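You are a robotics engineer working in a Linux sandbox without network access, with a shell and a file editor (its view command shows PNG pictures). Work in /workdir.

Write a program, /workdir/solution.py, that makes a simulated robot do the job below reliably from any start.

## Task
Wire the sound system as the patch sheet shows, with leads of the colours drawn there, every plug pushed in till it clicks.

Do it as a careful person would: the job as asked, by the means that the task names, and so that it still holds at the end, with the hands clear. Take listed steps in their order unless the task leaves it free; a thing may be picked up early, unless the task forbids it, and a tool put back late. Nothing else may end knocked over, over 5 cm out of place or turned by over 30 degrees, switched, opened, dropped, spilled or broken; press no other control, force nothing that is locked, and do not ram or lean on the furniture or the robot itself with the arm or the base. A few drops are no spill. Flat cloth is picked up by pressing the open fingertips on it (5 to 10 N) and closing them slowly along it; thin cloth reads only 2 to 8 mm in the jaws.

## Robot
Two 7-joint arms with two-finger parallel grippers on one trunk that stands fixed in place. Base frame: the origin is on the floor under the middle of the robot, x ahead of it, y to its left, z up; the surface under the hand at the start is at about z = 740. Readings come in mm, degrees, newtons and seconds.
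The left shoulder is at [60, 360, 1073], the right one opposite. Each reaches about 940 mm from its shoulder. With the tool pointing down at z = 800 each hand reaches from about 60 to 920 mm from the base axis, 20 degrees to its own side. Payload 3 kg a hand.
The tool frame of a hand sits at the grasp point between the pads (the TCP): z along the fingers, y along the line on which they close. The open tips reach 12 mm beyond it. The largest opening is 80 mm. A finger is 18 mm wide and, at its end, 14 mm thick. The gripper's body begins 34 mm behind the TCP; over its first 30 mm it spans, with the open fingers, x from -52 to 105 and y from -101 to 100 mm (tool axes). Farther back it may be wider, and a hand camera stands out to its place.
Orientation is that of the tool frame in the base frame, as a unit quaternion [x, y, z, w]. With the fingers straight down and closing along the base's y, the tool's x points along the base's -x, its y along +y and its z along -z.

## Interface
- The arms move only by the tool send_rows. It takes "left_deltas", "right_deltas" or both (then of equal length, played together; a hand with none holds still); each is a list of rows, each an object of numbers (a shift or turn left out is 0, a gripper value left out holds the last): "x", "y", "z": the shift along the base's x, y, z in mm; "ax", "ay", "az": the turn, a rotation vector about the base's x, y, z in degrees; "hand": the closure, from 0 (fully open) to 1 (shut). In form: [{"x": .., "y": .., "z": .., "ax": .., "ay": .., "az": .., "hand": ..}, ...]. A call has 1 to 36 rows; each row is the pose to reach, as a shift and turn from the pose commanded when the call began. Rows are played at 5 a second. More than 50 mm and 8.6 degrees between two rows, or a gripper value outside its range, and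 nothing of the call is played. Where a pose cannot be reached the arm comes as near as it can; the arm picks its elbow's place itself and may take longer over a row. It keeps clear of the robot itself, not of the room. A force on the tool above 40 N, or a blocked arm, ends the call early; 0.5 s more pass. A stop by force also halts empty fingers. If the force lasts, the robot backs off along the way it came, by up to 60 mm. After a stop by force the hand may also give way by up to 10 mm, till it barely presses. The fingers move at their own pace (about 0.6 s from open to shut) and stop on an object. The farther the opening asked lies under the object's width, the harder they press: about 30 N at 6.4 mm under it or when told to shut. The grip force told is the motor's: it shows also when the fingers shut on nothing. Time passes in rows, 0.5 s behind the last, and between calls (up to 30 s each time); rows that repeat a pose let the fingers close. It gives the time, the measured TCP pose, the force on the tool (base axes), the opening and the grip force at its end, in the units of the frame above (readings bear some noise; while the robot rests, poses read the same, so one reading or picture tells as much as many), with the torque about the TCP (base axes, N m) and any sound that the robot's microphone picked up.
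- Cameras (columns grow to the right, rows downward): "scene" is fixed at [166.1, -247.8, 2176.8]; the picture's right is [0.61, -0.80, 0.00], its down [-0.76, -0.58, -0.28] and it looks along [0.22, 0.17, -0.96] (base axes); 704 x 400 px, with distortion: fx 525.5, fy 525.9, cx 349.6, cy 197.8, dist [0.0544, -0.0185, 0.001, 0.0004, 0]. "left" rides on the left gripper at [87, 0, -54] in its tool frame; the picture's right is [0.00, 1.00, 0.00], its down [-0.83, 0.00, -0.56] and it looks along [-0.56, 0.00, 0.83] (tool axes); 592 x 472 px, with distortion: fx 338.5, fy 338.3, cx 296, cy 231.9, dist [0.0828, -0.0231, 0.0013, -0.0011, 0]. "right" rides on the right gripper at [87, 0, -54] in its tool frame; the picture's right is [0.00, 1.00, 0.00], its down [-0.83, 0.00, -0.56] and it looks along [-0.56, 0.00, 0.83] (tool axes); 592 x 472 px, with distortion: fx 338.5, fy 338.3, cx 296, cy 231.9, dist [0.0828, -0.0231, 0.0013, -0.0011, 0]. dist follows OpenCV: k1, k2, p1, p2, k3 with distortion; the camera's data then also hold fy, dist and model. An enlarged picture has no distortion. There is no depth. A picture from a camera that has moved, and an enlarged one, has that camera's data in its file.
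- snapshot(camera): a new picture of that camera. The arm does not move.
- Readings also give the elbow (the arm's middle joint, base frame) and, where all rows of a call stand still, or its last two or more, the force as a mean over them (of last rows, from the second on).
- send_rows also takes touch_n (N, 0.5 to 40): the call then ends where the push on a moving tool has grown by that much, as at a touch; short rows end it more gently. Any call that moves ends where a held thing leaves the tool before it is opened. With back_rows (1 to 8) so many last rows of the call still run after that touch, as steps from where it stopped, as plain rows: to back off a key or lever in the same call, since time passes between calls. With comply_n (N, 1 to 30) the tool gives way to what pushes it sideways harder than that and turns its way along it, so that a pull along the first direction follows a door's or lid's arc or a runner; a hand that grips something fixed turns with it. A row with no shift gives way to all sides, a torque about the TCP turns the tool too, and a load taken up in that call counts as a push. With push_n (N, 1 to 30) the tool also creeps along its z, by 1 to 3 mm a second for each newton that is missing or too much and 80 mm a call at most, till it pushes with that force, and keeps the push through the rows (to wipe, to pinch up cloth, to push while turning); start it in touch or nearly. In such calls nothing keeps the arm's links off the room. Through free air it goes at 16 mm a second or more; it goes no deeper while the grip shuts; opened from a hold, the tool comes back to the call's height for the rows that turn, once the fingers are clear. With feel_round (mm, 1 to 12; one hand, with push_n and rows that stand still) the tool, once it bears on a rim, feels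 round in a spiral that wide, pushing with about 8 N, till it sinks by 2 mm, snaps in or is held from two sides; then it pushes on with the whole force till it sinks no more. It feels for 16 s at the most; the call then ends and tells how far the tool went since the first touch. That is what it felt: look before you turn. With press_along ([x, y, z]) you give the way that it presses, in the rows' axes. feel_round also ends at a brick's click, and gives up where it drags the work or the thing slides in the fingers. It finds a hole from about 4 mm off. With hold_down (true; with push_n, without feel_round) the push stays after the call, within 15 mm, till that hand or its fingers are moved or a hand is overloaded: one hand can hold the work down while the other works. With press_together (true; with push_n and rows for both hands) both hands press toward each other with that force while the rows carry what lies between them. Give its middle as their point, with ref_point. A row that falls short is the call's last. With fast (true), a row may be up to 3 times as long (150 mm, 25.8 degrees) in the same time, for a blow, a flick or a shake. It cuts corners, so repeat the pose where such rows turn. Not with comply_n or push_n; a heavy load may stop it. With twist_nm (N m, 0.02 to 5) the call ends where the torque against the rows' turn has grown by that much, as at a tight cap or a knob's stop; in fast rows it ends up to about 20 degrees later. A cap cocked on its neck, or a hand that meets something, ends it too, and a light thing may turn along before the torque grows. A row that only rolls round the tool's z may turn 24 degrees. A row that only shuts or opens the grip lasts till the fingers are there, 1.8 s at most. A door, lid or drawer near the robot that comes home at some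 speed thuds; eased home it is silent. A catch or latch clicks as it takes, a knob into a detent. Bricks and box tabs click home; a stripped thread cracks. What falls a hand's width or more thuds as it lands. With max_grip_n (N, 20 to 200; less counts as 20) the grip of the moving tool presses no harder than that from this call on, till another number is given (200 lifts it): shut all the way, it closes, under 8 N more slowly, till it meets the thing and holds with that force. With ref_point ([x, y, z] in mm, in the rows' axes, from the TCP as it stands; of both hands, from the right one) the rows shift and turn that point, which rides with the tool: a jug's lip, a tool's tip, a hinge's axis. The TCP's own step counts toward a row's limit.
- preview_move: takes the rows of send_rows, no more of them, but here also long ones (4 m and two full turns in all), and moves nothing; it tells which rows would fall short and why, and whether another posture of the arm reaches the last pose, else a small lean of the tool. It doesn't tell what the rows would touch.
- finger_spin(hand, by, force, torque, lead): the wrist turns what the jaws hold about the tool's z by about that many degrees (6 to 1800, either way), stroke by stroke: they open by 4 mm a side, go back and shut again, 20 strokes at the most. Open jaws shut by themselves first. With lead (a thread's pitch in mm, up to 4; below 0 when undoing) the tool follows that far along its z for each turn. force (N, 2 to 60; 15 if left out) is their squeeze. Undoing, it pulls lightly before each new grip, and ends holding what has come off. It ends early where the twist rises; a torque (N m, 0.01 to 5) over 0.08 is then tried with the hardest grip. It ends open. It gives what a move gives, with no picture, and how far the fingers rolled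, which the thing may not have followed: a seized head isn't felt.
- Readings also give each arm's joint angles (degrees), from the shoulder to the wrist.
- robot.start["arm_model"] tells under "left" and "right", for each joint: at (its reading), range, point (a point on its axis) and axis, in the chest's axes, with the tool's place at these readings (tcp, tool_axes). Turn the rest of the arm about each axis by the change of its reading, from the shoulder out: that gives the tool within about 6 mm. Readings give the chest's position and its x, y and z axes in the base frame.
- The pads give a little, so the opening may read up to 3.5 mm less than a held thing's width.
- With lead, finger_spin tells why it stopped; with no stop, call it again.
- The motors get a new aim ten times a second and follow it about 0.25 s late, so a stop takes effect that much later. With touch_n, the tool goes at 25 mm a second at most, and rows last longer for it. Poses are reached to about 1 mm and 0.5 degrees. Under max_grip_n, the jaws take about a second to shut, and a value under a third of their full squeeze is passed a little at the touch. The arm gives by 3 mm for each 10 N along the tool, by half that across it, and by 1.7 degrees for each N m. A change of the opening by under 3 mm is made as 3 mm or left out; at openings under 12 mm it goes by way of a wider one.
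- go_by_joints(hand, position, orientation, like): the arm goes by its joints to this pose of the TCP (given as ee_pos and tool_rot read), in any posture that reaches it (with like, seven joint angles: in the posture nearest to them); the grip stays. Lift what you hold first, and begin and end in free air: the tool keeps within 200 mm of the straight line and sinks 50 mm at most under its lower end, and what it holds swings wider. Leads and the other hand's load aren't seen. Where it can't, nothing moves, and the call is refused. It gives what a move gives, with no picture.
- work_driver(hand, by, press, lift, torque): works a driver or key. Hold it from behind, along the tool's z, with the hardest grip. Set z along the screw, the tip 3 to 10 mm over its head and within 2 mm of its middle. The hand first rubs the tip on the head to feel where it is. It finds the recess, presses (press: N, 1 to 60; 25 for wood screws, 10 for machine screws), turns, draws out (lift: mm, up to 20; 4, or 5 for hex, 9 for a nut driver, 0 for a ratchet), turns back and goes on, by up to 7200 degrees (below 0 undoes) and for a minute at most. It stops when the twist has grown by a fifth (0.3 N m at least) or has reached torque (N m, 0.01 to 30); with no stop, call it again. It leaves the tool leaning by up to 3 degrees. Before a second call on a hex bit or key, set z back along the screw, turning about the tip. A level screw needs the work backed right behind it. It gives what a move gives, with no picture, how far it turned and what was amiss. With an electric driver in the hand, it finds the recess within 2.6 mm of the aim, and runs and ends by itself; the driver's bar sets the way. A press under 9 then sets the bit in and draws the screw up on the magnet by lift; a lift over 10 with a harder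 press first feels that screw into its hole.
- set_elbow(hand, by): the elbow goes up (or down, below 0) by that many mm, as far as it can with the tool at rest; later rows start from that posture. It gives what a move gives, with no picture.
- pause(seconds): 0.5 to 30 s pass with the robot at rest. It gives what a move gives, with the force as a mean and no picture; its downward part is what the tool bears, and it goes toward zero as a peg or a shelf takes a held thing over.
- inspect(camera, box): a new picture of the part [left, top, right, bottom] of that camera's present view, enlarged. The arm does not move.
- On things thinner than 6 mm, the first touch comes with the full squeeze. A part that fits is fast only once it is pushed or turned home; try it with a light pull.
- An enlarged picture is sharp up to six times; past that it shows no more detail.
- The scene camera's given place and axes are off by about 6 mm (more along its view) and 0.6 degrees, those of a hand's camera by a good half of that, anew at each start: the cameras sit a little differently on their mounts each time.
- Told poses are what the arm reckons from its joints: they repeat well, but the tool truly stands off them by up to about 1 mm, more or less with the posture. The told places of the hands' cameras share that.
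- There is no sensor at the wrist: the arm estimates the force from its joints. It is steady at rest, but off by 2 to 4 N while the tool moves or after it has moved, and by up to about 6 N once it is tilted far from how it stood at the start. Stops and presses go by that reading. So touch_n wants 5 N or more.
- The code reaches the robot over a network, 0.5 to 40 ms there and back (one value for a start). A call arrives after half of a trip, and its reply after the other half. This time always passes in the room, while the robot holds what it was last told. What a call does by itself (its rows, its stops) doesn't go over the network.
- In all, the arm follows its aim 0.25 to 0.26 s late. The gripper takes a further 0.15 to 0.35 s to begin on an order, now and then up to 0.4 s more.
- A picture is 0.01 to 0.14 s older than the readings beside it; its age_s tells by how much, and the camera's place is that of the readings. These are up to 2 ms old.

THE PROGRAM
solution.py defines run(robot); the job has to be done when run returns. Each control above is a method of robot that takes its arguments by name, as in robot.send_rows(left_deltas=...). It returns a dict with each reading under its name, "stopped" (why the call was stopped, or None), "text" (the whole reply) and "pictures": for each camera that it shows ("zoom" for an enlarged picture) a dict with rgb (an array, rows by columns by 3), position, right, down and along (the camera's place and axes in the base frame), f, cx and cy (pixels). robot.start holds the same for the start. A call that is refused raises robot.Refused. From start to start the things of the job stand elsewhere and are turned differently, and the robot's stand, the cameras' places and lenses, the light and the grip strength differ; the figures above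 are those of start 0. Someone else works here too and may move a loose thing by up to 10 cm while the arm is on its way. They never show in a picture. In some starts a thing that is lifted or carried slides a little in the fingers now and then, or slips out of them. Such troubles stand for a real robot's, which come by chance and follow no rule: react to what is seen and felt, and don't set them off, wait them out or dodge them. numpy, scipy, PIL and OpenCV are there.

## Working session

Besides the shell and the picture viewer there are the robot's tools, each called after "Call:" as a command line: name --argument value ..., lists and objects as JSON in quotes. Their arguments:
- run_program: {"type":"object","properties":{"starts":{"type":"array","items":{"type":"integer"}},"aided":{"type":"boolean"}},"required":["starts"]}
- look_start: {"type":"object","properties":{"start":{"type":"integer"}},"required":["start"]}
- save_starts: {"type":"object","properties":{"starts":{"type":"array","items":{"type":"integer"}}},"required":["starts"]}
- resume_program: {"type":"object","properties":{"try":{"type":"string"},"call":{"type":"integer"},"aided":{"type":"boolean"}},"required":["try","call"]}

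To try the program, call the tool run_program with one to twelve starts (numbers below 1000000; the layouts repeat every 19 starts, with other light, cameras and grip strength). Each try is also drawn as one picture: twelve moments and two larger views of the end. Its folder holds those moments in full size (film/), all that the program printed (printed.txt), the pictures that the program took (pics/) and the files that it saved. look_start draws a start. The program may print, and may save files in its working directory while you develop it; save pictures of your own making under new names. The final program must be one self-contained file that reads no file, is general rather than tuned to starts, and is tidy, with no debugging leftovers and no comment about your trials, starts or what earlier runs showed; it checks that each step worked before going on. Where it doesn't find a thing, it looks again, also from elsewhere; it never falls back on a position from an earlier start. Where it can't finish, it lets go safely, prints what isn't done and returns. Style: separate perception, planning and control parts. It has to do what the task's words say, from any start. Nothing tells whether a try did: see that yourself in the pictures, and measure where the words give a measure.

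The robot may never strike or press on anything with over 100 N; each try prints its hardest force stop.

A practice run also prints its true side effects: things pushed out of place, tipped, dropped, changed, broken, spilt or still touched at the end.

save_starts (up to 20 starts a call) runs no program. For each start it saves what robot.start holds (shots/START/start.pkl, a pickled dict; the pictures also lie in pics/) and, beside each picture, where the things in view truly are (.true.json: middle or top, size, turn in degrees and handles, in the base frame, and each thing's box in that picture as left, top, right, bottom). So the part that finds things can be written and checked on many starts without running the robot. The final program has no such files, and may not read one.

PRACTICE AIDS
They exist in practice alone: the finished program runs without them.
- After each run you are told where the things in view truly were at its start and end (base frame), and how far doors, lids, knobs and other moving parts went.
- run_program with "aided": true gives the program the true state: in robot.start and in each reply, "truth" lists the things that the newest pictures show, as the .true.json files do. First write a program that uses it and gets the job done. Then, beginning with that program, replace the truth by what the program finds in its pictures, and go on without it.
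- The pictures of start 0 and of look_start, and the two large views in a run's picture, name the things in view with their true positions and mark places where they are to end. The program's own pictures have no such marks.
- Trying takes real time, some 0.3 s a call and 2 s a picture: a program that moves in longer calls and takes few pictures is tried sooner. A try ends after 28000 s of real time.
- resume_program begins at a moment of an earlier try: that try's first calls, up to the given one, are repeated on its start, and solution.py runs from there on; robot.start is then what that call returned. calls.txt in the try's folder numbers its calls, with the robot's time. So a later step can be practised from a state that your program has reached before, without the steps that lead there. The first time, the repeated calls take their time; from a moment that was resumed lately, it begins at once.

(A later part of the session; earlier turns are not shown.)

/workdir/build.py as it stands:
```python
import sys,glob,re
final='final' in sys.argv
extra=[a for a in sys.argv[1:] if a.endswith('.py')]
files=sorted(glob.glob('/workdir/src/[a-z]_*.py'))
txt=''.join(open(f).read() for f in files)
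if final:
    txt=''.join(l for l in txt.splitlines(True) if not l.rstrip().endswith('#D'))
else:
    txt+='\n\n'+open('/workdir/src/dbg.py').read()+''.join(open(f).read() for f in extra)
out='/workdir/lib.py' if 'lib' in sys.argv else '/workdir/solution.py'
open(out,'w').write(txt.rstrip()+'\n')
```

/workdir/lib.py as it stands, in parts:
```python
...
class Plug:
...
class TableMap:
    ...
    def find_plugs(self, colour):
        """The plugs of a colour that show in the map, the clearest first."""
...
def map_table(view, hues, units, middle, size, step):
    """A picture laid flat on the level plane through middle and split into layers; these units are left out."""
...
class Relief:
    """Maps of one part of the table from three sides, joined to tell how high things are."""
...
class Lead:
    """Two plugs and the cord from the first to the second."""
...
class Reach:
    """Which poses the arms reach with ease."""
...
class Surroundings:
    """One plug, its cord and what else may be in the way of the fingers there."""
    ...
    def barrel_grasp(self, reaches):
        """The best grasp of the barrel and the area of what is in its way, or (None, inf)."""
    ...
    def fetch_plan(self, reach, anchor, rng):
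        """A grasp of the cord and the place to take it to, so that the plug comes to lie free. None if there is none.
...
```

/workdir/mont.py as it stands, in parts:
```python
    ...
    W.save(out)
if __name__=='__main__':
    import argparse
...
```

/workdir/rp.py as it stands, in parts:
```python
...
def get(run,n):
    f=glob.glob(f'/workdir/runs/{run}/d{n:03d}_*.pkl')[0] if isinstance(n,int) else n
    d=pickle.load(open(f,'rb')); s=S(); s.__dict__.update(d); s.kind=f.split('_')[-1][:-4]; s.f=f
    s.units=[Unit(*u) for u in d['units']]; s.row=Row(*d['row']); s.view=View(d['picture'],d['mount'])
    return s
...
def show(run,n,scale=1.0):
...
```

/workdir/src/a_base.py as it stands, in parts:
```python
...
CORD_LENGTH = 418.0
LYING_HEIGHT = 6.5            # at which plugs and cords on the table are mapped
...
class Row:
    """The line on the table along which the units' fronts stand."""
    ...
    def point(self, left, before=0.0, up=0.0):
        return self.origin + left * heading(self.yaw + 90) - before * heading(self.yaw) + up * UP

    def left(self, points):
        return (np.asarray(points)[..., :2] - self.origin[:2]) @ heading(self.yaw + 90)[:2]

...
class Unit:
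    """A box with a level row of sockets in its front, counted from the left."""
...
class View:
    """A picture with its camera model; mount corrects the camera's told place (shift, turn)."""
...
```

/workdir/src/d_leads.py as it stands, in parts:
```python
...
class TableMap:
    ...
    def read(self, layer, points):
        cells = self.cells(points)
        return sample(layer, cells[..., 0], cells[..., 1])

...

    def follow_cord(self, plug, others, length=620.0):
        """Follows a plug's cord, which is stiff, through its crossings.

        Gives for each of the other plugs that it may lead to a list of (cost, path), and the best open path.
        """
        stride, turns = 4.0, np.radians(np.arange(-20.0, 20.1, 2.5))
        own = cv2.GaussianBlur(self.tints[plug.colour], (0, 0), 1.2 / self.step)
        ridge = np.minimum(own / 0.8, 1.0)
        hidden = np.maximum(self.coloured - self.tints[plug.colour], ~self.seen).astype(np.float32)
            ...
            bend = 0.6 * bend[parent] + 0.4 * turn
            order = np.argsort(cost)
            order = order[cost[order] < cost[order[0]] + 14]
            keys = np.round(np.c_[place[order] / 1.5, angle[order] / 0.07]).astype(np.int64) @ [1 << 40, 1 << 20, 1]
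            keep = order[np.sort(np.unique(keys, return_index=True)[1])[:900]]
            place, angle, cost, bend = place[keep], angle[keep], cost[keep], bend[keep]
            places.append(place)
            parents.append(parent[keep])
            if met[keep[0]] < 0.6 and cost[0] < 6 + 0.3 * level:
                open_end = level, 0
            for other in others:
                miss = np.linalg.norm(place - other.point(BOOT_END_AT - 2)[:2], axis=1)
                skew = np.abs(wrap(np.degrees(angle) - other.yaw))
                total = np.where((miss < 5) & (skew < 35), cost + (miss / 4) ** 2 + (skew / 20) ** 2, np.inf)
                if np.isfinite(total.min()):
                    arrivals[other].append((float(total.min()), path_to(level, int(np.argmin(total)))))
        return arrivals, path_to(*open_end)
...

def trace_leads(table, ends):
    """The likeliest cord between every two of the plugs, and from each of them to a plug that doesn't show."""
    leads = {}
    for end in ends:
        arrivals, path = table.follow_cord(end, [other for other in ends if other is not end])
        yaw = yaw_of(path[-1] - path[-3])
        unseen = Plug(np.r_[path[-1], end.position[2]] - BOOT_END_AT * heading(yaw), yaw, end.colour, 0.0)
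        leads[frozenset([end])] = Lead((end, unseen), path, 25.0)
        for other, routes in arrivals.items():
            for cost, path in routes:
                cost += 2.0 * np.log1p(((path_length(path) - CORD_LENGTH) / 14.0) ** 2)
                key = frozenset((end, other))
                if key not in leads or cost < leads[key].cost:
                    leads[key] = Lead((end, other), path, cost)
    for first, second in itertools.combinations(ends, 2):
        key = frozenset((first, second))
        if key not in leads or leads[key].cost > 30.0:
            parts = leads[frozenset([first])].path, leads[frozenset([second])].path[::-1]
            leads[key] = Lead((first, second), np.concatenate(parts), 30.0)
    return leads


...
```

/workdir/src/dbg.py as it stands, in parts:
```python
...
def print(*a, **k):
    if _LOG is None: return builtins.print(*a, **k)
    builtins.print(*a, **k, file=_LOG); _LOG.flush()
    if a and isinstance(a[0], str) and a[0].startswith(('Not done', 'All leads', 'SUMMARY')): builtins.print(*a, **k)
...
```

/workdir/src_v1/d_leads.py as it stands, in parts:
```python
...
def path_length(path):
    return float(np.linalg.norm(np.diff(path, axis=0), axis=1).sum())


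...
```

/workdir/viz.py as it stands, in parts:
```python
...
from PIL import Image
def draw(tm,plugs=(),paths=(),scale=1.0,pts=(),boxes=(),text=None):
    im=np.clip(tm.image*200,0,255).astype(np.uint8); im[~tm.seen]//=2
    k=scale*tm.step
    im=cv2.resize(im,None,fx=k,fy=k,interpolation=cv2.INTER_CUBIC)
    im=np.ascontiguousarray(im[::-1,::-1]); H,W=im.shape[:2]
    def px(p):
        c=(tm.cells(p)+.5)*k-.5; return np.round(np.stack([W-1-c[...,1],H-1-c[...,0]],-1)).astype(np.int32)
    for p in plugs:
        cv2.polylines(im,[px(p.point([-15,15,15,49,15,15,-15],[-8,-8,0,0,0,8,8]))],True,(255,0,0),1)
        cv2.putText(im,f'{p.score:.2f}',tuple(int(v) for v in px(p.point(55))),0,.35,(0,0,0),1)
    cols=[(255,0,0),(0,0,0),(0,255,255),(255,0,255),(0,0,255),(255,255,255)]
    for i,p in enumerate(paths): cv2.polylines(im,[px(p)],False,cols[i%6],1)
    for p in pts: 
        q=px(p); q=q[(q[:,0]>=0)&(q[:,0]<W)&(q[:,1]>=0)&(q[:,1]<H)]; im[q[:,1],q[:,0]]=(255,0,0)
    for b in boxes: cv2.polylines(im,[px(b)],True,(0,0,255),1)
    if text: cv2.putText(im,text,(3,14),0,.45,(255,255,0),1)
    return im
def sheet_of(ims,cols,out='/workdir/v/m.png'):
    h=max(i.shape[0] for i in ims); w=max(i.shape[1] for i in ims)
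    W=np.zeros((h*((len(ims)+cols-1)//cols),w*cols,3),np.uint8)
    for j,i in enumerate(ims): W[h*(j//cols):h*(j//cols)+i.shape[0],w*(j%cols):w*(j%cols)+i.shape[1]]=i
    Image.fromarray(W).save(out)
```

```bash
                lambda grasp: self.reach.strain(hand, grasp.pose(), self.home_pose(hand, label, grasp)) < 1.05)
            print('GRASP', area, near.lies_flat, (near.plug.position - plug.position).round(1), round(near.plug.yaw - plug.yaw), round(near.plug.score, 2), grasp)  #D
            if area <= patience:
                return self.plug_in(hand, grasp, label, colour)
            blocked.append((near, anchor))
        any(self.fetch(near, anchor) for near, anchor in blocked)

    def wire(self, colour):
        fruitless = 0
        while self.open_links(colour) and fruitless < self.FRUITLESS_STEPS:
            count = len(self.plugged)
            self.step(colour, 8.0 + 40.0 * max(fruitless - 3, 0))
            fruitless = 0 if len(self.plugged) > count else fruitless + 1
            if fruitless % 3 == 2:
                self.check_seats([label for label, tint in self.plugged.items() if tint == colour])

    def span(self, colour):
        return max(np.linalg.norm(np.subtract(*map(self.socket_place, link.ends)))
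                   for link in self.sheet.links if link.colour == colour)

    def run(self):
        """Gives a list of what isn't done."""
        if not self.find_row():
            return ["the units were not found; nothing is wired"]
        if not self.read_sheet():
            return ["the patch sheet could not be read; nothing is wired"]
        if not self.find_sockets():
            return ["the sockets were not found; nothing is wired"]
        for _ in range(self.ROUNDS):
            for colour in sorted(range(len(self.sheet.hues)), key=self.span):
                self.wire(colour)
            unsure = self.check_seats(list(self.plugged))
            empty = [end for link in self.sheet.links for end in link.ends if end not in self.plugged]
            if not empty:
                break
        DBG.end(self)  #D
        return [f"socket {index + 1} of unit {number + 1} {fault}"
                for labels, fault in ((empty, "has no plug"), (unsure, "may not have its plug home"))
                for number, index in labels]

'''
s=head+mid+tail
s=s.replace("    STEPS_PER_COLOUR = 30\n","    ROUNDS = 1\n    FRUITLESS_STEPS = 7\n")
s=s.replace("PIN_LENGTH = TIP_AT - SHOULDER_AT\n","PIN_LENGTH = TIP_AT - SHOULDER_AT\nFINGERTIP = 13.0              # below the TCP\nBARREL_WIDTHS = 11.0, 18.5    # what the fingers read when they hold a barrel\n")
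open('/workdir/src/z_job.py','w').write(s)

s=open('/workdir/src/d_leads.py').read()
s+='''def sort_out(table, anchors, loose, count, before):
    """Which plugs belong together. anchors are seated ends, before the plugs of the last look.

    Gives how certain the answer is, and the leads.
    """
    def price(leads):
        plugs = [plug for lead in leads for plug in lead.plugs]
        total = sum(lead.cost + 12.0 * max(1.4 - plug.score, 0) * (plug in loose) for lead in leads for plug in lead.plugs) / 2
        untouched = [plug for lead in leads if anchors and not set(anchors) & set(lead.plugs) for plug in lead.plugs]
        return (total + 20.0 * sum(plug.score - 1.1 for plug in loose if plug not in plugs)
                + sum(min([np.linalg.norm(plug.position - old.position) / 20 for old in before] + [1.5]) for plug in untouched))

    options = [leads for leads in pairings(anchors + loose, trace_leads(table, anchors + loose), count)
               if sum(bool(set(anchors) & set(lead.plugs)) for lead in leads) == len(anchors)]
    options.sort(key=price)
    if not options:
        return -np.inf, []
    margin = min([price(other) - price(options[0]) for other in options[1:2]] + [20.0])
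    return margin - 30.0 * sum(plug.score == 0 for lead in options[0] for plug in lead.plugs), options[0]


'''
open('/workdir/src/d_leads.py','w').write(s)

s=open('/workdir/src/dbg.py').read()
old=s[s.index("    @staticmethod\n    def scan("):s.index("    @staticmethod\n    def held(")]
new='''    @staticmethod
    def scan(job, view, colour, begun, ends, leads, certainty):
        ix = lambda p: ends.index(p) if p in ends else -1
        n = DBG.save('scan', dict(DBG.state(job, view), colour=colour, begun=begun, ends=[(p.position, p.yaw, p.score) for p in ends],
                              leads=[([ix(p) for p in l.plugs], l.path, l.cost) for l in leads]))
        print('SCAN', n, colour, begun, [(*p.position[:2].round().astype(int).tolist(), round(p.yaw), round(p.score, 2)) for p in ends],
              '->', [([ix(p) for p in l.plugs], round(float(l.cost), 1), round(path_length(l.path))) for l in leads], round(certainty, 1))
    @staticmethod
    def close(job, views, lead):
        p = lead.plugs[0]
        n = DBG.save('close', dict(DBG.state(job, views[-1]), pictures=[v.picture for v in views], colour=p.colour, plug=(p.position, p.yaw, p.score), path=lead.path))
        T = [t for t in (job.arms.truth or []) if t['name'] == 'jack plug']
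        print('CLOSE', n, [(t['centre'], t.get('yaw'), t.get('tilt')) for t in T if np.linalg.norm(t['centre'] - p.point(12)) < 25])
'''
s=s.replace(old,new)
s=s.replace("('STEP', 'SCAN', 'FETCH', 'PUSH', 'snap', 'stopped in')","('STEP', 'SCAN', 'FETCH', 'MISSED', 'PUSH', 'snap', 'RESEAT')")
open('/workdir/src/dbg.py','w').write(s)
E
python3 build.py lib && python3 build.py && python3 -m pyflakes solution.py 2>/dev/null | head
cat > t5.py <<'E'
from rp import *
import time
for f in sorted(glob.glob('runs/008_*/d*_scan.pkl'))[::2]:
    s=get(None,f); tm=map_table(s.view,s.hues,s.units,s.row.point(s.row.left(s.view.position),220,LYING_HEIGHT),(480,800),1.0)
    c=s.colour; t0=time.time()
    seated={l:tm.as_seen(seated_plug(s.units[l[0]],l[1],c)) for l,t in s.plugged.items() if t==c}
    loose=[p for p in tm.find_plugs(c) if not any(map(p.overlaps,seated.values()))]
    anchors=[seated[s.begun]] if s.begun else []
    count=2-len(seated)//2
    before=[Plug(p,y,c) for p,y in s.last_seen.get(c,[])]
    cert,leads=sort_out(tm,anchors,loose[:2*count+1],count,before)
    ends=anchors+loose; ix=lambda p: ends.index(p) if p in ends else -1
    print(f[5:],c,s.begun,len(loose),[([ix(p) for p in l.plugs],round(float(l.cost),1),round(path_length(l.path))) for l in leads],round(cert,1),round(time.time()-t0,1))
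E
python3 t5.py
```

```text
008_start0/d001_scan.pkl 0 None 4 [([2, 0], 2.9, 416), ([3, 1], 3.1, 420)] 4.2 3.0
008_start0/d007_scan.pkl 0 None 2 [([1, 0], 2.7, 416)] 20.0 1.6
008_start0/d012_scan.pkl 0 (0, 2) 1 [([1, 0], 4.2, 432)] 20.0 1.6
008_start0/d018_scan.pkl 1 (1, 3) 4 [([0, 3], 11.9, 456), ([2, 1], 3.5, 420)] 20.0 3.5
008_start0/d023_scan.pkl 1 None 2 [([0, 1], 3.7, 420)] 20.0 1.5
008_start0/d028_scan.pkl 1 (1, 2) 3 [([0, 1], 6.8, 412)] 20.0 3.6
008_start0/d030_scan.pkl 1 (1, 2) 1 [([0, 1], 7.2, 424)] 20.0 1.6
008_start0/d034_scan.pkl 1 (1, 2) 3 [([0, 1], 7.5, 412)] 20.0 2.9
008_start0/d038_scan.pkl 1 (1, 2) 2 [([0, 1], 7.3, 408)] 20.0 2.3
008_start0/d041_scan.pkl 1 (1, 2) 2 [([0, 1], 30.0, 1344)] 2.9 2.2
008_start0/d045_scan.pkl 2 None 4 [([0, 1], 2.6, 416), ([3, 2], 5.3, 416)] 20.0 3.1
008_start0/d051_scan.pkl 2 None 2 [([1, 0], 5.6, 420)] 20.0 1.5
008_start0/d055_scan.pkl 2 None 2 [([1, 0], 6.9, 416)] 20.0 1.5
008_start5/d001_scan.pkl 0 None 4 [([0, 3], 3.1, 416), ([2, 1], 3.0, 416)] 20.0 2.4
008_start5/d007_scan.pkl 0 None 2 [([0, 1], 2.8, 416)] 20.0 1.5
008_start5/d009_scan.pkl 0 None 2 [([1, 0], 2.9, 420)] 20.0 1.4
008_start5/d015_scan.pkl 1 None 4 [([3, 0], 3.0, 420), ([2, 1], 2.7, 420)] 1.9 3.1
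008_start5/d021_scan.pkl 1 None 2 [([0, 1], 3.2, 420)] 20.0 1.3
008_start5/d024_scan.pkl 1 None 2 [([0, 1], 3.0, 416)] 20.0 1.1
008_start5/d026_scan.pkl 1 None 2 [([0, 1], 3.1, 420)] 20.0 1.2
008_start5/d028_scan.pkl 1 None 2 [([1, 0], 3.1, 420)] 20.0 1.6
008_start5/d030_scan.pkl 1 None 2 [([0, 1], 3.0, 420)] 20.0 1.6
008_start5/d032_scan.pkl 1 None 2 [([0, 1], 3.2, 416)] 20.0 1.1
008_start5/d034_scan.pkl 1 None 2 [([1, 0], 3.2, 416)] 20.0 1.2
008_start5/d036_scan.pkl 1 None 2 [([0, 1], 3.0, 416)] 20.0 1.3
008_start5/d038_scan.pkl 1 None 2 [([0, 1], 3.2, 420)] 20.0 1.5
008_start5/d040_scan.pkl 1 None 2 [([1, 0], 3.1, 420)] 20.0 1.6
008_start5/d042_scan.pkl 1 None 2 [([0, 1], 3.1, 420)] 20.0 1.6
008_start5/d044_scan.pkl 1 None 2 [([1, 0], 3.1, 420)] 20.0 1.6
008_start5/d046_scan.pkl 1 None 2 [([1, 0], 3.2, 420)] 20.0 1.5
008_start5/d048_scan.pkl 1 None 2 [([0, 1], 3.2, 416)] 20.0 1.5
008_start5/d050_scan.pkl 1 None 2 [([0, 1], 3.0, 420)] 20.0 1.6
```

```bash
cd /workdir && python3 - <<'E'
s=open('src/d_leads.py').read()
s=s.replace("            if met[keep[0]] < 0.6 and cost[0] < 6 + 0.3 * level:","            if self.read(ridge, place[:1])[0] > 0.5 and cost[0] < 6 + 0.3 * level and level * stride < CORD_LENGTH + 50:")
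s=s.replace("length=620.0","length=520.0")
s=s.replace('''def trace_leads(table, ends):
    """The likeliest cord between every two of the plugs, and from each of them to a plug that doesn't show."""
    leads = {}
''','''def trace_leads(table, anchors, loose):
    """The likeliest cord between every two of the plugs, and from each of them to a plug that doesn't show."""
    leads, ends = {}, anchors + loose
''')
s=s.replace('''            for cost, path in routes:
                cost += 2.0 * np.log1p(((path_length(path) - CORD_LENGTH) / 14.0) ** 2)
''','''            stretch, spread = (1.02, 22.0) if end in anchors or other in anchors else (1.0, 10.0)
            for cost, path in routes:
                cost += 4.0 * np.log1p(((path_length(path) - stretch * CORD_LENGTH) / spread) ** 2)
''')
s=s.replace("trace_leads(table, anchors + loose)","trace_leads(table, anchors, loose)")
open('src/d_leads.py','w').write(s)
E
python3 build.py lib && python3 build.py && python3 t5.py | head -18
cat > t6.py <<'E'
from rp import *
import json,time
from PIL import Image
s=get('008_start0',2)
fs=sorted(glob.glob('runs/008_start0/pics/*_left.png'))[:10]
print(fs)
def load(f):
    j=json.load(open(f[:-4]+'.json')); j['rgb']=np.array(Image.open(f).convert('RGB')); return j
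print(load(fs[0]).keys())
E
python3 t6.py
```

```text
008_start0/d001_scan.pkl 0 None 4 [([2, 0], 3.0, 416), ([3, 1], 3.2, 420)] 11.1 2.2
008_start0/d007_scan.pkl 0 None 2 [([1, 0], 2.9, 416)] 20.0 1.2
008_start0/d012_scan.pkl 0 (0, 2) 1 [([1, 0], 3.1, 432)] 20.0 1.3
008_start0/d018_scan.pkl 1 (1, 3) 4 [([0, 3], 11.8, 456), ([2, 1], 3.7, 420)] 20.0 3.4
008_start0/d023_scan.pkl 1 None 2 [([0, 1], 3.8, 420)] 20.0 1.4
008_start0/d028_scan.pkl 1 (1, 2) 3 [([0, 1], 7.9, 412)] 20.0 2.8
008_start0/d030_scan.pkl 1 (1, 2) 1 [([0, 1], 6.8, 428)] 20.0 1.4
008_start0/d034_scan.pkl 1 (1, 2) 3 [([0, 1], 8.4, 416)] 20.0 2.9
008_start0/d038_scan.pkl 1 (1, 2) 2 [([0, 1], 8.5, 408)] 20.0 2.0
008_start0/d041_scan.pkl 1 (1, 2) 2 [([0, 1], 30.0, 891)] 2.9 2.0
008_start0/d045_scan.pkl 2 None 4 [([0, 1], 2.7, 416), ([3, 2], 5.4, 416)] 20.0 2.6
008_start0/d051_scan.pkl 2 None 2 [([1, 0], 5.7, 420)] 20.0 1.3
008_start0/d055_scan.pkl 2 None 2 [([1, 0], 7.0, 416)] 20.0 1.3
008_start5/d001_scan.pkl 0 None 4 [([0, 3], 3.3, 416), ([2, 1], 3.2, 416)] 20.0 2.3
008_start5/d007_scan.pkl 0 None 2 [([0, 1], 2.9, 416)] 20.0 1.3
008_start5/d009_scan.pkl 0 None 2 [([1, 0], 3.0, 420)] 20.0 1.2
008_start5/d015_scan.pkl 1 None 4 [([3, 0], 3.1, 420), ([2, 1], 2.9, 420)] 1.9 2.7
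008_start5/d021_scan.pkl 1 None 2 [([0, 1], 3.3, 420)] 20.0 1.4
['runs/008_start0/pics/000_left.png', 'runs/008_start0/pics/002_left.png', 'runs/008_start0/pics/008_left.png', 'runs/008_start0/pics/011_left.png', 'runs/008_start0/pics/015_left.png', 'runs/008_start0/pics/018_left.png', 'runs/008_start0/pics/022_left.png', 'runs/008_start0/pics/025_left.png', 'runs/008_start0/pics/031_left.png', 'runs/008_start0/pics/034_left.png']
dict_keys(['position', 'right', 'down', 'along', 'f', 'cx', 'cy', 'fy', 'dist', 'model', 'age_s', 'rgb'])
```

```bash
cd /workdir && cat > rp.py <<'E'
import pickle,glob,sys
from viz import *
np.set_printoptions(precision=2,suppress=True,linewidth=200)
class S: pass
def get(run,n):
    if isinstance(n,int): n=glob.glob(f'/workdir/runs/{run}*/d{n:03d}_*.pkl')[0]
    d=pickle.load(open(n,'rb')); s=S(); s.__dict__.update(d); s.kind=n.split('_')[-1][:-4]; s.f=n
    s.units=[Unit(*u) for u in d['units']]; s.row=Row(*d['row']); s.view=View(d['picture'],d['mount'])
    if 'pictures' in d: s.views=[View(p,d['mount']) for p in d['pictures']]
    return s
def table_of(s):
    return map_table(s.view,s.hues,s.units,s.row.point(s.row.left(s.view.position),220,LYING_HEIGHT),(480,800),1.0)
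def near_of(s):
    p=Plug(s.plug[0],s.plug[1],s.colour,s.plug[2])
    s.relief=Relief([map_table(v,s.hues,s.units,p.point(-55),(400,400),1.0) for v in s.views])
    return Surroundings(s.relief,Lead((p,p),s.path,0),s.row,s.units,s.plugged)
def draw_near(s,near,scale=1.6,text=None):
    tm=s.relief.tables[-1]; boxes=[]
    g,area=near.barrel_grasp(lambda g:True)
    if g:
        w=g.opening/2+14; P=Plug(g.position,g.yaw,0); boxes.append(P.point([-9,11,11,-9],[-w,-w,w,w]))
        if g.hover: boxes.append(Plug(g.position+g.gate,g.yaw,0).point([-9,11,11,50,11,11,-9],[-14,-14,0,0,0,14,14]))
    im=draw(tm,[near.plug],[near.path],scale,boxes=boxes,text=f'{text} a{area:.0f}',heights=near.points)
    return im
def show(run,n,scale=1.0):
    s=get(run,n)
    if s.kind in('held','seat','lift'): 
        im=np.ascontiguousarray(s.view.rgb[::-1,::-1]); cv2.putText(im,f'{run} {n}',(3,14),0,.45,(255,255,0),1); return im
    if s.kind=='close': return draw_near(s,near_of(s),text=f'{run} {n}')
    tm=table_of(s); P=[p for c in range(3) for p in tm.find_plugs(c)]
    return draw(tm,P,[l[1] for l in s.leads] if s.kind=='scan' else [],scale*0.8,text=f'{run} {n}')
if __name__=='__main__':
    ims=[];run=None
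    for a in sys.argv[1:]:
        if '_' in a: run=a
        else: ims.append(show(run,int(a)))
    sheet_of(ims,3 if len(ims)>4 else 2)
E
python3 - <<'E'
s=open('/workdir/viz.py').read()
s=s.replace("text=None):\n    im=np.clip","text=None,heights=None):\n    im=np.clip")
s=s.replace("    for p in plugs:\n","""    if heights is not None and len(heights):
        o=heights[np.argsort(heights[:,2])]; q=px(o); ok=(q[:,0]>=0)&(q[:,0]<W)&(q[:,1]>=0)&(q[:,1]<H)
        pal=np.array([(0,0,0),(0,0,255),(0,255,255),(255,140,0),(255,0,0)],np.uint8)
        im[q[ok,1],q[ok,0]]=pal[np.digitize(o[ok,2],[6,14,21,32])]
    for p in plugs:
""",1)
open('/workdir/viz.py','w').write(s)
E
cat > t6.py <<'E'
from rp import *
import json,time
from PIL import Image
s=get('008_start0',2)
def load(n):
    f=f'runs/008_start0/pics/{n}_left.png'
    j=json.load(open(f[:-4]+'.json')); j['rgb']=np.array(Image.open(f).convert('RGB')); return View(j,s.mounts['left'])
s.views=[load('011'),load('015'),load('031')]
print([v.position for v in s.views])
s.plug=(*s.plug,1.5)
t0=time.time(); near=near_of(s); print(time.time()-t0, near.lies_flat, near.plug)
print(near.barrel_grasp(lambda g:True), time.time()-t0)
start=pickle.load(open('shots/0/start.pkl','rb'))
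print(near.fetch_plan(Reach(start),None,np.random.default_rng(0)), time.time()-t0)
sheet_of([draw_near(s,near)],1)
E
python3 t6.py
```

```text
[array([460.35, 200.19, 975.71]), array([510.69, 294.76, 905.03]), array([ 421.67,  170.87, 1159.22])]
1.3363006114959717 True Plug(position=array([518.72, 214.25, 746.5 ]), yaw=5.199999999999989, colour=0, score=1.213255763053894)
(Grasp(position=array([516.72, 214.06, 754.5 ]), yaw=5.199999999999989, tilt=12, opening=28, along=-2, hover=0.0, gate=array([0., 0., 0.])), np.float64(0.0)) 1.355215311050415
None 1.3586742877960205
```

View /workdir/v/m.png

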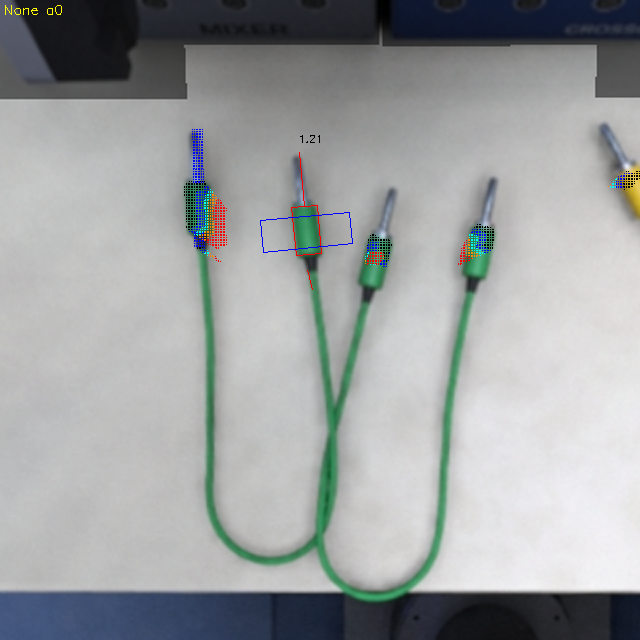

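Call:
run_program --starts '[0,5,1,14]' --aided true

```text
start 0: the program ran to its end; ended at 503 s after 314 calls; force stops 0; side effects: none; picture: runs/010_start0/film.png
truly, at the start (base frame, mm): jack lead middle [399.0, 239.0, 745.0]; jack plug middle [544.0, 281.0, 748.0], turned -86.0 degrees; jack plug middle [530.0, 215.0, 748.0], turned -82.0 degrees; jack lead middle [378.0, 160.0, 745.0]; jack plug middle [510.0, 167.0, 748.0], turned -104.0 degrees; jack plug middle [517.0, 103.0, 748.0], turned -102.0 degrees; jack lead middle [444.0, -84.0, 743.0]; jack plug middle [554.0, 11.0, 748.0], turned -61.0 degrees; jack plug middle [580.0, -52.0, 748.0], turned -64.0 degrees; jack lead middle [419.0, -157.0, 746.0]; jack plug middle [553.0, -115.0, 748.0], turned -88.0 degrees; jack plug middle [562.0, -182.0, 748.0], turned -87.0 degrees; jack lead middle [350.0, -220.0, 745.0]; jack plug middle [492.0, -235.0, 748.0], turned -106.0 degrees; jack plug middle [469.0, -298.0, 748.0], turned -111.0 degrees; jack lead middle [428.0, -460.0, 743.0]
truly, at the end (base frame, mm): jack lead middle [499.0, 188.0, 764.0]; jack plug middle [634.0, 250.0, 786.0], turned -90.0 degrees; jack plug middle [634.0, 128.0, 786.0], turned -90.0 degrees; jack lead middle [499.0, 143.0, 766.0]; jack plug middle [634.0, 205.0, 787.0], turned -90.0 degrees; jack plug middle [634.0, 83.0, 786.0], turned -90.0 degrees; jack lead middle [525.0, -88.0, 770.0]; jack plug middle [634.0, -7.0, 786.0], turned -90.0 degrees; jack plug middle [634.0, -220.0, 786.0], turned -90.0 degrees; jack lead middle [536.0, -78.0, 770.0]; jack plug middle [634.0, 38.0, 786.0], turned -89.0 degrees; jack plug middle [634.0, -175.0, 786.0], turned -90.0 degrees; jack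 lead middle [536.0, -213.0, 773.0]; jack plug middle [634.0, -52.0, 786.0], turned -90.0 degrees; jack plug middle [634.0, -390.0, 786.0], turned -90.0 degrees; jack lead middle [536.0, -266.0, 769.0]
All leads are wired.
SUMMARY {'STEP': 12, 'SCAN': 12, 'FETCH': 0, 'MISSED': 0, 'PUSH': 12, 'snap': 12, 'RESEAT': 0} real 843

start 5: the program ran to its end; ended at 554 s after 333 calls; force stops 0; side effects: none; picture: runs/010_start5/film.png
truly, at the start (base frame, mm): jack lead middle [391.0, 347.0, 743.0]; jack plug middle [508.0, 427.0, 748.0], turned -69.0 degrees; jack plug middle [532.0, 364.0, 748.0], turned -69.0 degrees; jack lead middle [439.0, 210.0, 743.0]; jack plug middle [551.0, 298.0, 748.0], turned -66.0 degrees; jack plug middle [578.0, 236.0, 748.0], turned -65.0 degrees; jack lead middle [414.0, 61.0, 747.0]; jack plug middle [532.0, 137.0, 748.0], turned 131.0 degrees; jack plug middle [539.0, 82.0, 750.0], turned 89.0 degrees; jack lead middle [433.0, -5.0, 743.0]; jack plug middle [570.0, 34.0, 748.0], turned -86.0 degrees; jack plug middle [573.0, -35.0, 748.0], turned -93.0 degrees; jack lead middle [364.0, -130.0, 743.0]; jack plug middle [495.0, -86.0, 748.0], turned -85.0 degrees; jack plug middle [508.0, -156.0, 748.0], turned -89.0 degrees; jack lead middle [345.0, -244.0, 743.0]
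truly, at the end (base frame, mm): jack lead middle [500.0, 307.0, 766.0]; jack plug middle [634.0, 359.0, 787.0], turned -90.0 degrees; jack plug middle [634.0, 233.0, 786.0], turned -90.0 degrees; jack lead middle [501.0, 324.0, 764.0]; jack plug middle [634.0, 404.0, 786.0], turned -90.0 degrees; jack plug middle [634.0, 278.0, 786.0], turned -90.0 degrees; jack lead middle [508.0, 48.0, 768.0]; jack plug middle [634.0, -69.0, 786.0], turned 89.0 degrees; jack plug middle [634.0, 143.0, 786.0], turned 90.0 degrees; jack lead middle [507.0, 71.0, 766.0]; jack plug middle [634.0, 188.0, 786.0], turned -90.0 degrees; jack plug middle [634.0, -24.0, 786.0], turned -90.0 degrees; jack lead middle [535.0, -73.0, 777.0]; jack plug middle [634.0, 98.0, 786.0], turned -90.0 degrees; jack plug middle [630.0, -249.0, 786.0], turned -92.0 degrees; jack lead middle [532.0, -120.0, 777.0]
All leads are wired.
SUMMARY {'STEP': 12, 'SCAN': 16, 'FETCH': 0, 'MISSED': 0, 'PUSH': 12, 'snap': 12, 'RESEAT': 0} real 868

start 1: the program ran to its end; ended at 762 s after 452 calls; force stops 0; side effects: none; picture: runs/010_start1/film.png
truly, at the start (base frame, mm): jack lead middle [287.0, 398.0, 743.0]; jack plug middle [433.0, 378.0, 748.0], turned -109.0 degrees; jack plug middle [402.0, 332.0, 748.0], turned -104.0 degrees; jack lead middle [345.0, 232.0, 743.0]; jack plug middle [484.0, 274.0, 748.0], turned -82.0 degrees; jack plug middle [483.0, 207.0, 748.0], turned -88.0 degrees; jack lead middle [341.0, 72.0, 743.0]; jack plug middle [463.0, 146.0, 748.0], turned -73.0 degrees; jack plug middle [483.0, 81.0, 748.0], turned -73.0 degrees; jack lead middle [334.0, -42.0, 743.0]; jack plug middle [475.0, -22.0, 748.0], turned -96.0 degrees; jack plug middle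 [469.0, -90.0, 748.0], turned -96.0 degrees; jack lead middle [368.0, -165.0, 743.0]; jack plug middle [508.0, -137.0, 748.0], turned -93.0 degrees; jack plug middle [505.0, -205.0, 748.0], turned -93.0 degrees; jack lead middle [392.0, -297.0, 743.0]
truly, at the end (base frame, mm): jack lead middle [449.0, 286.0, 766.0]; jack plug middle [584.0, 350.0, 787.0], turned -90.0 degrees; jack plug middle [584.0, 228.0, 786.0], turned -90.0 degrees; jack lead middle [449.0, 247.0, 764.0]; jack plug middle [584.0, 305.0, 786.0], turned -90.0 degrees; jack plug middle [584.0, 183.0, 786.0], turned -90.0 degrees; jack lead middle [458.0, -2.0, 763.0]; jack plug middle [584.0, 93.0, 786.0], turned -90.0 degrees; jack plug middle [584.0, -119.0, 786.0], turned -90.0 degrees; jack lead middle [458.0, 22.0, 764.0]; jack plug middle [584.0, 137.0, 786.0], turned -89.0 degrees; jack plug middle [584.0, -74.0, 786.0], turned -90.0 degrees; jack lead middle [470.0, -114.0, 769.0]; jack plug middle [572.0, 47.0, 786.0], turned -90.0 degrees; jack plug middle [579.0, -279.0, 786.0], turned -94.0 degrees; jack lead middle [481.0, -142.0, 775.0]
Not done: socket 5 of unit 2 may not have its plug home
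SUMMARY {'STEP': 15, 'SCAN': 14, 'FETCH': 1, 'MISSED': 1, 'PUSH': 12, 'snap': 11, 'RESEAT': 6} real 1211

start 14: the program ran to its end; ended at 755 s after 473 calls; force stops 0; side effects: none; picture: runs/010_start14/film.png
truly, at the start (base frame, mm): jack lead middle [375.0, 333.0, 743.0]; jack plug middle [516.0, 350.0, 748.0], turned -97.0 degrees; jack plug middle [508.0, 282.0, 748.0], turned -97.0 degrees; jack lead middle [351.0, 191.0, 743.0]; jack plug middle [489.0, 230.0, 748.0], turned -87.0 degrees; jack plug middle [489.0, 169.0, 748.0], turned -86.0 degrees; jack lead middle [337.0, 61.0, 746.0]; jack plug middle [477.0, 53.0, 748.0], turned 91.0 degrees; jack plug middle [449.0, -1.0, 750.0], turned 52.0 degrees; jack lead middle [362.0, -50.0, 743.0]; jack plug middle [505.0, -59.0, 748.0], turned -107.0 degrees; jack plug middle [485.0, -124.0, 748.0], turned -107.0 degrees; jack lead middle [354.0, -258.0, 745.0]; jack plug middle [486.0, -198.0, 748.0], turned -75.0 degrees; jack plug middle [493.0, -264.0, 748.0], turned -80.0 degrees; jack lead middle [374.0, -337.0, 745.0]
truly, at the end (base frame, mm): jack lead middle [447.0, 238.0, 766.0]; jack plug middle [581.0, 308.0, 786.0], turned -87.0 degrees; jack plug middle [582.0, 176.0, 786.0], turned -90.0 degrees; jack lead middle [448.0, 196.0, 764.0]; jack plug middle [583.0, 263.0, 786.0], turned -88.0 degrees; jack plug middle [582.0, 131.0, 786.0], turned -90.0 degrees; jack lead middle [458.0, -53.0, 768.0]; jack plug middle [584.0, -169.0, 786.0], turned 89.0 degrees; jack plug middle [583.0, 40.0, 786.0], turned 90.0 degrees; jack lead middle [456.0, -30.0, 766.0]; jack plug middle [583.0, 85.0, 786.0], turned -89.0 degrees; jack plug middle [584.0, -124.0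, 786.0], turned -90.0 degrees; jack lead middle [459.0, -107.0, 777.0]; jack plug middle [583.0, -5.0, 786.0], turned -87.0 degrees; jack plug middle [568.0, -245.0, 763.0], turned -137.0 degrees; jack lead middle [534.0, -166.0, 788.0]
Not done: socket 2 of unit 4 has no plug
SUMMARY {'STEP': 19, 'SCAN': 47, 'FETCH': 8, 'MISSED': 0, 'PUSH': 11, 'snap': 11, 'RESEAT': 2} real 1267
```

```bash
cd /workdir && grep -v '^   t' runs/010_start1/log.txt | cut -c1-290 | tail -75
```

```text
SCAN 25 1 [(1, 2)] [(591, 152, 0, 1.0), (474, -99, -39, 1.51)] -> [([0, 1], 3.5, 440)] 20.0
STEP 1 (2, 0) left [474. -99. 746.] -39 0.39
CLOSE 26 [([485.0, -105.0, 748.0], -128.0, 90)]
GRASP 13.0 True [0.1 0.6 0. ] 0 1.59 Grasp(position=array([468.  , -92.83, 754.5 ]), yaw=-39.60000000000002, tilt=12, opening=28, along=-8, hover=18.0, gate=array([-26.94,  14.5 ,  -0.  ]))
FETCH (Grasp(position=array([442.38, -72.04, 753.6 ]), yaw=-39.59999999999994, tilt=4.0, opening=14.0, along=0.0, hover=11.0, gate=array([-3.82, -4.62,  0.  ])), Grasp(position=array([352.34, -52.22, 753.6 ]), yaw=-24.599999999999937, tilt=4.0, opening=14.0, along=0.0, hover=0.0, gate=arra
SCAN 27 1 [(1, 2)] [(591, 152, 0, 1.0), (383, -117, -77, 1.8)] -> [([1, 0], 3.3, 436)] 20.0
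STEP 1 (2, 0) left [ 383. -117.  746.] -77 0.39
CLOSE 28 [([388.0, -128.0, 748.0], -167.0, 90)]
GRASP 0.0 True [0.  1.6 0. ] 1 1.68 Grasp(position=array([ 382.02, -110.11,  754.5 ]), yaw=-76.0, tilt=12, opening=28, along=-5, hover=18.0, gate=array([ 4.39, 32.01,  0.  ]))
locate (2, 0) [0, 2] [ 0.7 -0.2  0. ] 0.1
HELD 29 [ 0.3 -0.2  0.3] {'size': [16.0, 16.0, 74.0], 'yaw': -90.0, 'tilt': 90, 'foot_top_z': [777.0, 794.0]}
PUSH (2, 0) True True [ 0.9 -0.   0.3] [-0.    0.22  0.46]
SCAN 30 2 [] [(492, -204, -2, 1.73), (516, -258, 4, 1.72), (496, -138, 3, 1.63), (518, -326, 5, 1.6)] -> [([0, 2], 3.0, 420), ([3, 1], 2.9, 420)] 20.0
STEP 2 (1, 5) right [ 516. -258.  746.] 4 0.46
CLOSE 31 []
GRASP 0.0 True [1.4 0.8 0. ] -2 1.71 Grasp(position=array([ 515.68, -257.79,  754.5 ]), yaw=2.0, tilt=12, opening=28, along=-2, hover=0.0, gate=array([0., 0., 0.]))
locate (1, 5) [4, 5] [0.4 0.5 0. ] -0.1
HELD 32 [ 36.7 -77.9   0.6] {'size': [16.0, 16.0, 74.0], 'yaw': -90.0, 'tilt': 90, 'foot_top_z': [778.0, 795.0]}
PUSH (1, 5) True True [ 3.2 -0.2  0.2] [-0.02 -0.94  0.3 ]
SCAN 33 2 [(1, 5)] [(592, 22, 0, 1.0), (502, -283, -53, 1.75), (492, -203, -3, 1.74), (496, -137, 3, 1.69)] -> [([1, 0], 5.1, 444), ([3, 2], 3.1, 420)] 18.3
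STEP 2 (3, 2) right [ 502. -283.  746.] -53 0.71
CLOSE 34 []
GRASP 0.0 True [-0.1  1.4  0. ] -1 1.76 Grasp(position=array([ 499.34, -277.1 ,  754.5 ]), yaw=-48.0, tilt=12, opening=28, along=-5, hover=0.0, gate=array([0., 0., 0.]))
locate (3, 2) [0, 1, 2] [0.  0.3 0. ] -0.0
HELD 35 [-41.9 129.6 -37.6] {'size': [16.0, 16.0, 74.0], 'yaw': -93.0, 'tilt': 90, 'foot_top_z': [740.0, 756.0]}
PUSH (3, 2) True True [ 0.7 -0.5 -0.9] [-0.02 -1.21 -0.15]
SCAN 36 2 [] [(496, -136, 2, 1.77), (492, -203, -3, 1.7)] -> [([0, 1], 3.1, 420)] 20.0
STEP 2 (1, 4) left [ 496. -136.  746.] 2 0.41
CLOSE 37 [([509.0, -138.0, 748.0], -88.0, 90)]
GRASP 0.0 True [ 1.  -1.2  0. ] 0 1.73 Grasp(position=array([ 494.82, -137.25,  754.5 ]), yaw=2.0, tilt=12, opening=28, along=-2, hover=18.0, gate=array([0., 0., 0.]))
locate (1, 4) [4] [ 0.2 -1.   0. ] -0.1
HELD 38 [-1.1 -0.3  0.7] {'size': [16.0, 16.0, 74.0], 'yaw': -90.0, 'tilt': 93, 'foot_top_z': [775.0, 796.0]}
PUSH (1, 4) True False [-15.4  -0.   -5.1] [-0.    0.22  0.46]
   seat 4 [22. -3.] 1.64
SEATS {(1, 4): 22.25}
RESEAT (1, 4) 22.25 False [ 4.1 -0.1 -1.5]
   seat 4 [23.  0.] 1.64
SEATS {(1, 4): 23.0}
RESEAT (1, 4) 23.0 False [ 3.6 -0.2 -1.7]
   seat 4 [21. -1.] 1.64
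SEATS {(1, 4): 21.75}
RESEAT (1, 4) 21.75 False [ 5.   0.1 -1.5]
   seat 4 [23. -2.] 1.65
SEATS {(1, 4): 23.0}
SCAN 43 2 [(1, 4)] [(592, 62, 0, 1.0), (488, -180, -48, 1.76), (565, 58, 0, 1.26)] -> [([0, 1], 12.9, 464)] 20.0
STEP 2 (3, 1) right [ 488. -180.  746.] -48 0.77
CLOSE 44 [([496.0, -188.0, 748.0], -138.0, 90)]
GRASP 0.0 True [-0.4  1.5  0. ] 0 1.75 Grasp(position=array([ 486.01, -176.61,  754.5 ]), yaw=-36.0, tilt=12, opening=28, along=-2, hover=18.0, gate=array([0., 0., 0.]))
locate (3, 1) [0, 1] [-4.3 10.5  0. ] -4.1
HELD 45 [ 0.7 -0.2  0.5] {'size': [16.0, 16.0, 74.0], 'yaw': -94.0, 'tilt': 90, 'foot_top_z': [777.0, 795.0]}
PUSH (3, 1) True True [0.4 0.3 0.3] [-0.01 -1.05  0.02]
   seat 2 [0. 2.] 1.5
   seat 1 [0. 2.] 1.47
   seat 1 [1. 0.] 1.54
   seat 0 [-1.5  1. ] 1.52
   seat 3 [-1.5  0. ] 1.51
   seat 2 [-1.5  0. ] 1.52
   seat 5 [-1.5  0. ] 1.53
   seat 4 [22. -1.] 1.65
   seat 1 [1. 1.] 1.47
   seat 0 [1. 2.] 1.43
   seat 2 [0. 0.] 1.41
   seat 1 [0. 0.] 1.4
SEATS {(0, 2): -0.5, (0, 1): -0.25, (1, 1): 1.0, (1, 0): -1.25, (1, 3): -1.5, (1, 2): 0.5, (1, 5): -1.25, (1, 4): 22.0, (2, 1): 1.0, (2, 0): 1.0, (3, 2): 0.5, (3, 1): -0.25}
RESEAT (1, 4) 22.0 False [ 5.7 -0.1 -1.4]
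   seat 4 [23.5 -3. ] 1.54
SEATS {(1, 4): 23.25}
RESEAT (1, 4) 23.25 False [ 3.3 -0.6 -1.2]
   seat 4 [20. -2.] 1.67
SEATS {(1, 4): 20.5}
RESEAT (1, 4) 20.5 False [ 9.  -0.6  0.3]
   seat 4 [11.  0.] 1.62
SEATS {(1, 4): 11.0}
Not done: socket 5 of unit 2 may not have its plug home
SUMMARY {'STEP': 15, 'SCAN': 14, 'FETCH': 1, 'MISSED': 1, 'PUSH': 12, 'snap': 11, 'RESEAT': 6} real 1211
```

```bash
cd /workdir && grep -v '^   t' runs/010_start14/log.txt | grep -v '   seat' | cut -c1-260 | sed -n '/STEP 2/,$p' | head -90
```

```text
STEP 2 (1, 5) right [ 506. -349.  746.] -17 0.51
CLOSE 28 []
GRASP 0.0 True [ 0.3 -0.1  0. ] 0 1.7 Grasp(position=array([ 504.69, -348.07,  754.5 ]), yaw=-16.799999999999955, tilt=12, opening=28, along=-2, hover=0.0, gate=array([0., 0., 0.]))
locate (1, 5) [4, 5] [ 0.7 -1.   0. ] -0.1
HELD 29 [ 35.9 -77.8   0.4] {'size': [16.0, 16.0, 74.0], 'yaw': -90.0, 'tilt': 90, 'foot_top_z': [778.0, 795.0]}
PUSH (1, 5) True True [2.9 0.1 0.8] [0.   0.04 0.4 ]
SCAN 30 2 [(1, 5)] [(592, -27, 0, 1.0), (475, -199, -3, 1.77), (467, -373, -65, 1.76), (488, -259, -5, 1.73)] -> [([2, 0], 6.7, 448), ([1, 3], 3.1, 420)] 19.0
STEP 2 (3, 2) right [ 467. -373.  746.] -65 0.71
CLOSE 31 []
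GRASP 0.0 True [0.8 2.4 0. ] -1 1.76 Grasp(position=array([ 466.62, -368.65,  754.5 ]), yaw=-66.0, tilt=12, opening=28, along=-2, hover=0.0, gate=array([0., 0., 0.]))
locate (3, 2) [0, 1, 2] [ 0.6 -0.1  0. ] -0.0
HELD 32 [-21.1 119.2 -36.5] {'size': [16.0, 16.0, 74.0], 'yaw': -81.0, 'tilt': 80, 'foot_top_z': [734.0, 764.0]}
PUSH (3, 2) True True [ 3.4 -0.8 -0.3] [-0.   -0.38  0.25]
SCAN 33 2 [] [(488, -191, 19, 1.72), (541, -264, 15, 1.67)] -> [([1, 0], 3.4, 420)] 20.0
STEP 2 (1, 4) right [ 488. -191.  746.] 19 0.46
CLOSE 34 [([500.0, -188.0, 748.0], -71.0, 90)]
GRASP 0.0 True [ 0.3 -0.5  0. ] -1 1.68 Grasp(position=array([ 486.14, -191.94,  754.5 ]), yaw=18.0, tilt=12, opening=28, along=-2, hover=18.0, gate=array([ 1.85, -5.71,  0.  ]))
locate (1, 4) [4] [ 0.1 -0.4  0. ] -0.1
HELD 35 [0.3 0.1 0.3] {'size': [16.0, 16.0, 74.0], 'yaw': -90.0, 'tilt': 90, 'foot_top_z': [779.0, 795.0]}
PUSH (1, 4) True False [-10.5  -3.9  -0.2] [-0.   -0.38  0.25]
SEATS {(1, 4): 12.75}
RESEAT (1, 4) 12.75 False [ 8.4 -2.3 -0.8]
SEATS {(1, 4): 5.75}
RESEAT (1, 4) 5.75 True [ 4.7 -2.5  0.2]
SEATS {(1, 4): -0.75}
SEATS {}
SCAN 39 2 [(1, 4)] [(592, 12, 0, 1.0)] -> [([0, -1], 25.0, 464)] -10.0
SCAN 40 2 [(1, 4)] [(598, 24, 0, 1.0)] -> [([0, -1], 25.0, 464)] -10.0
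SCAN 41 2 [(1, 4)] [(598, 0, 0, 1.0)] -> [([0, -1], 25.0, 388)] -10.0
SCAN 42 2 [(1, 4)] [(594, 40, 0, 1.0)] -> [([0, -1], 25.0, 12)] -10.0
SCAN 43 2 [(1, 4)] [(594, -16, 0, 1.0)] -> [([0, -1], 25.0, 444)] -10.0
STEP 2 (3, 1) right [ 586. -249.  746.] -40 0.6
CLOSE 44 []
GRASP inf False [0. 0. 0.] 0 0.0 None
FETCH None
SCAN 45 2 [(1, 4)] [(592, 11, 0, 1.0)] -> [([0, -1], 25.0, 464)] -10.0
SCAN 46 2 [(1, 4)] [(597, 23, 0, 1.0)] -> [([0, -1], 25.0, 464)] -10.0
SCAN 47 2 [(1, 4)] [(597, -1, 0, 1.0)] -> [([0, -1], 25.0, 376)] -10.0
SCAN 48 2 [(1, 4)] [(594, 39, 0, 1.0)] -> [([0, -1], 25.0, 12)] -10.0
SCAN 49 2 [(1, 4)] [(594, -17, 0, 1.0)] -> [([0, -1], 25.0, 440)] -10.0
STEP 2 (3, 1) right [ 584. -250.  746.] -40 0.6
CLOSE 50 []
GRASP inf False [0. 0. 0.] 0 0.0 None
FETCH None
SEATS {(1, 5): -1.0, (1, 4): -0.25, (3, 2): None}
locate (3, 2) [0, 1] [-8.7 11.   0. ] -4.5
locate (3, 2) [0, 1] [ 0.1 -0.8  0. ] -4.5
locate (3, 2) [0, 1] [0.4 1.1 0. ] -4.5
locate (3, 2) [0, 1] [ 0.2 -0.7  0. ] -3.0
SEATS {(3, 2): 1.25}
SEATS {}
SEATS {}
SCAN 54 2 [(1, 4)] [(592, 11, 0, 1.0)] -> [([0, -1], 25.0, 464)] -10.0
SCAN 55 2 [(1, 4)] [(597, 23, 0, 1.0)] -> [([0, -1], 25.0, 464)] -10.0
SCAN 56 2 [(1, 4)] [(597, -1, 0, 1.0)] -> [([0, -1], 25.0, 376)] -10.0
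SCAN 57 2 [(1, 4)] [(594, 39, 0, 1.0)] -> [([0, -1], 25.0, 12)] -10.0
SCAN 58 2 [(1, 4)] [(594, -17, 0, 1.0)] -> [([0, -1], 25.0, 440)] -10.0
STEP 2 (3, 1) right [ 585. -249.  746.] -40 0.6
CLOSE 59 []
GRASP inf False [0. 0. 0.] 0 0.0 None
FETCH None
SCAN 60 2 [(1, 4)] [(592, 11, 0, 1.0)] -> [([0, -1], 25.0, 464)] -10.0
SCAN 61 2 [(1, 4)] [(597, 23, 0, 1.0)] -> [([0, -1], 25.0, 464)] -10.0
SCAN 62 2 [(1, 4)] [(597, -1, 0, 1.0)] -> [([0, -1], 25.0, 376)] -10.0
SCAN 63 2 [(1, 4)] [(594, 39, 0, 1.0)] -> [([0, -1], 25.0, 12)] -10.0
SCAN 64 2 [(1, 4)] [(594, -17, 0, 1.0)] -> [([0, -1], 25.0, 444)] -10.0
STEP 2 (3, 1) right [ 585. -250.  746.] -40 0.6
CLOSE 65 []
GRASP inf False [0. 0. 0.] 0 0.0 None
FETCH None
SCAN 66 2 [(1, 4)] [(592, 11, 0, 1.0)] -> [([0, -1], 25.0, 464)] -10.0
SCAN 67 2 [(1, 4)] [(597, 23, 0, 1.0)] -> [([0, -1], 25.0, 464)] -10.0
SCAN 68 2 [(1, 4)] [(597, -1, 0, 1.0)] -> [([0, -1], 25.0, 376)] -10.0
SCAN 69 2 [(1, 4)] [(594, 39, 0, 1.0)] -> [([0, -1], 25.0, 12)] -10.0
SCAN 70 2 [(1, 4)] [(594, -17, 0, 1.0)] -> [([0, -1], 25.0, 440)] -10.0
STEP 2 (3, 1) right [ 585. -250.  746.] -42 0.62
CLOSE 71 []
GRASP inf False [0. 0. 0.] 0 0.0 None
FETCH None
SEATS {(1, 5): -0.5, (1, 4): 0.0, (3, 2): 1.5}
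SEATS {}
SEATS {}
SEATS {}
SCAN 74 2 [(1, 4)] [(592, 11, 0, 1.0)] -> [([0, -1], 25.0, 464)] -10.0
SCAN 75 2 [(1, 4)] [(597, 23, 0, 1.0)] -> [([0, -1], 25.0, 464)] -10.0
SCAN 76 2 [(1, 4)] [(597, -1, 0, 1.0)] -> [([0, -1], 25.0, 380)] -10.0
SCAN 77 2 [(1, 4)] [(594, 39, 0, 1.0)] -> [([0, -1], 25.0, 12)] -10.0
SCAN 78 2 [(1, 4)] [(594, -17, 0, 1.0)] -> [([0, -1], 25.0, 444)] -10.0
STEP 2 (3, 1) right [ 583. -252.  746.] -45 0.64
CLOSE 79 []
```

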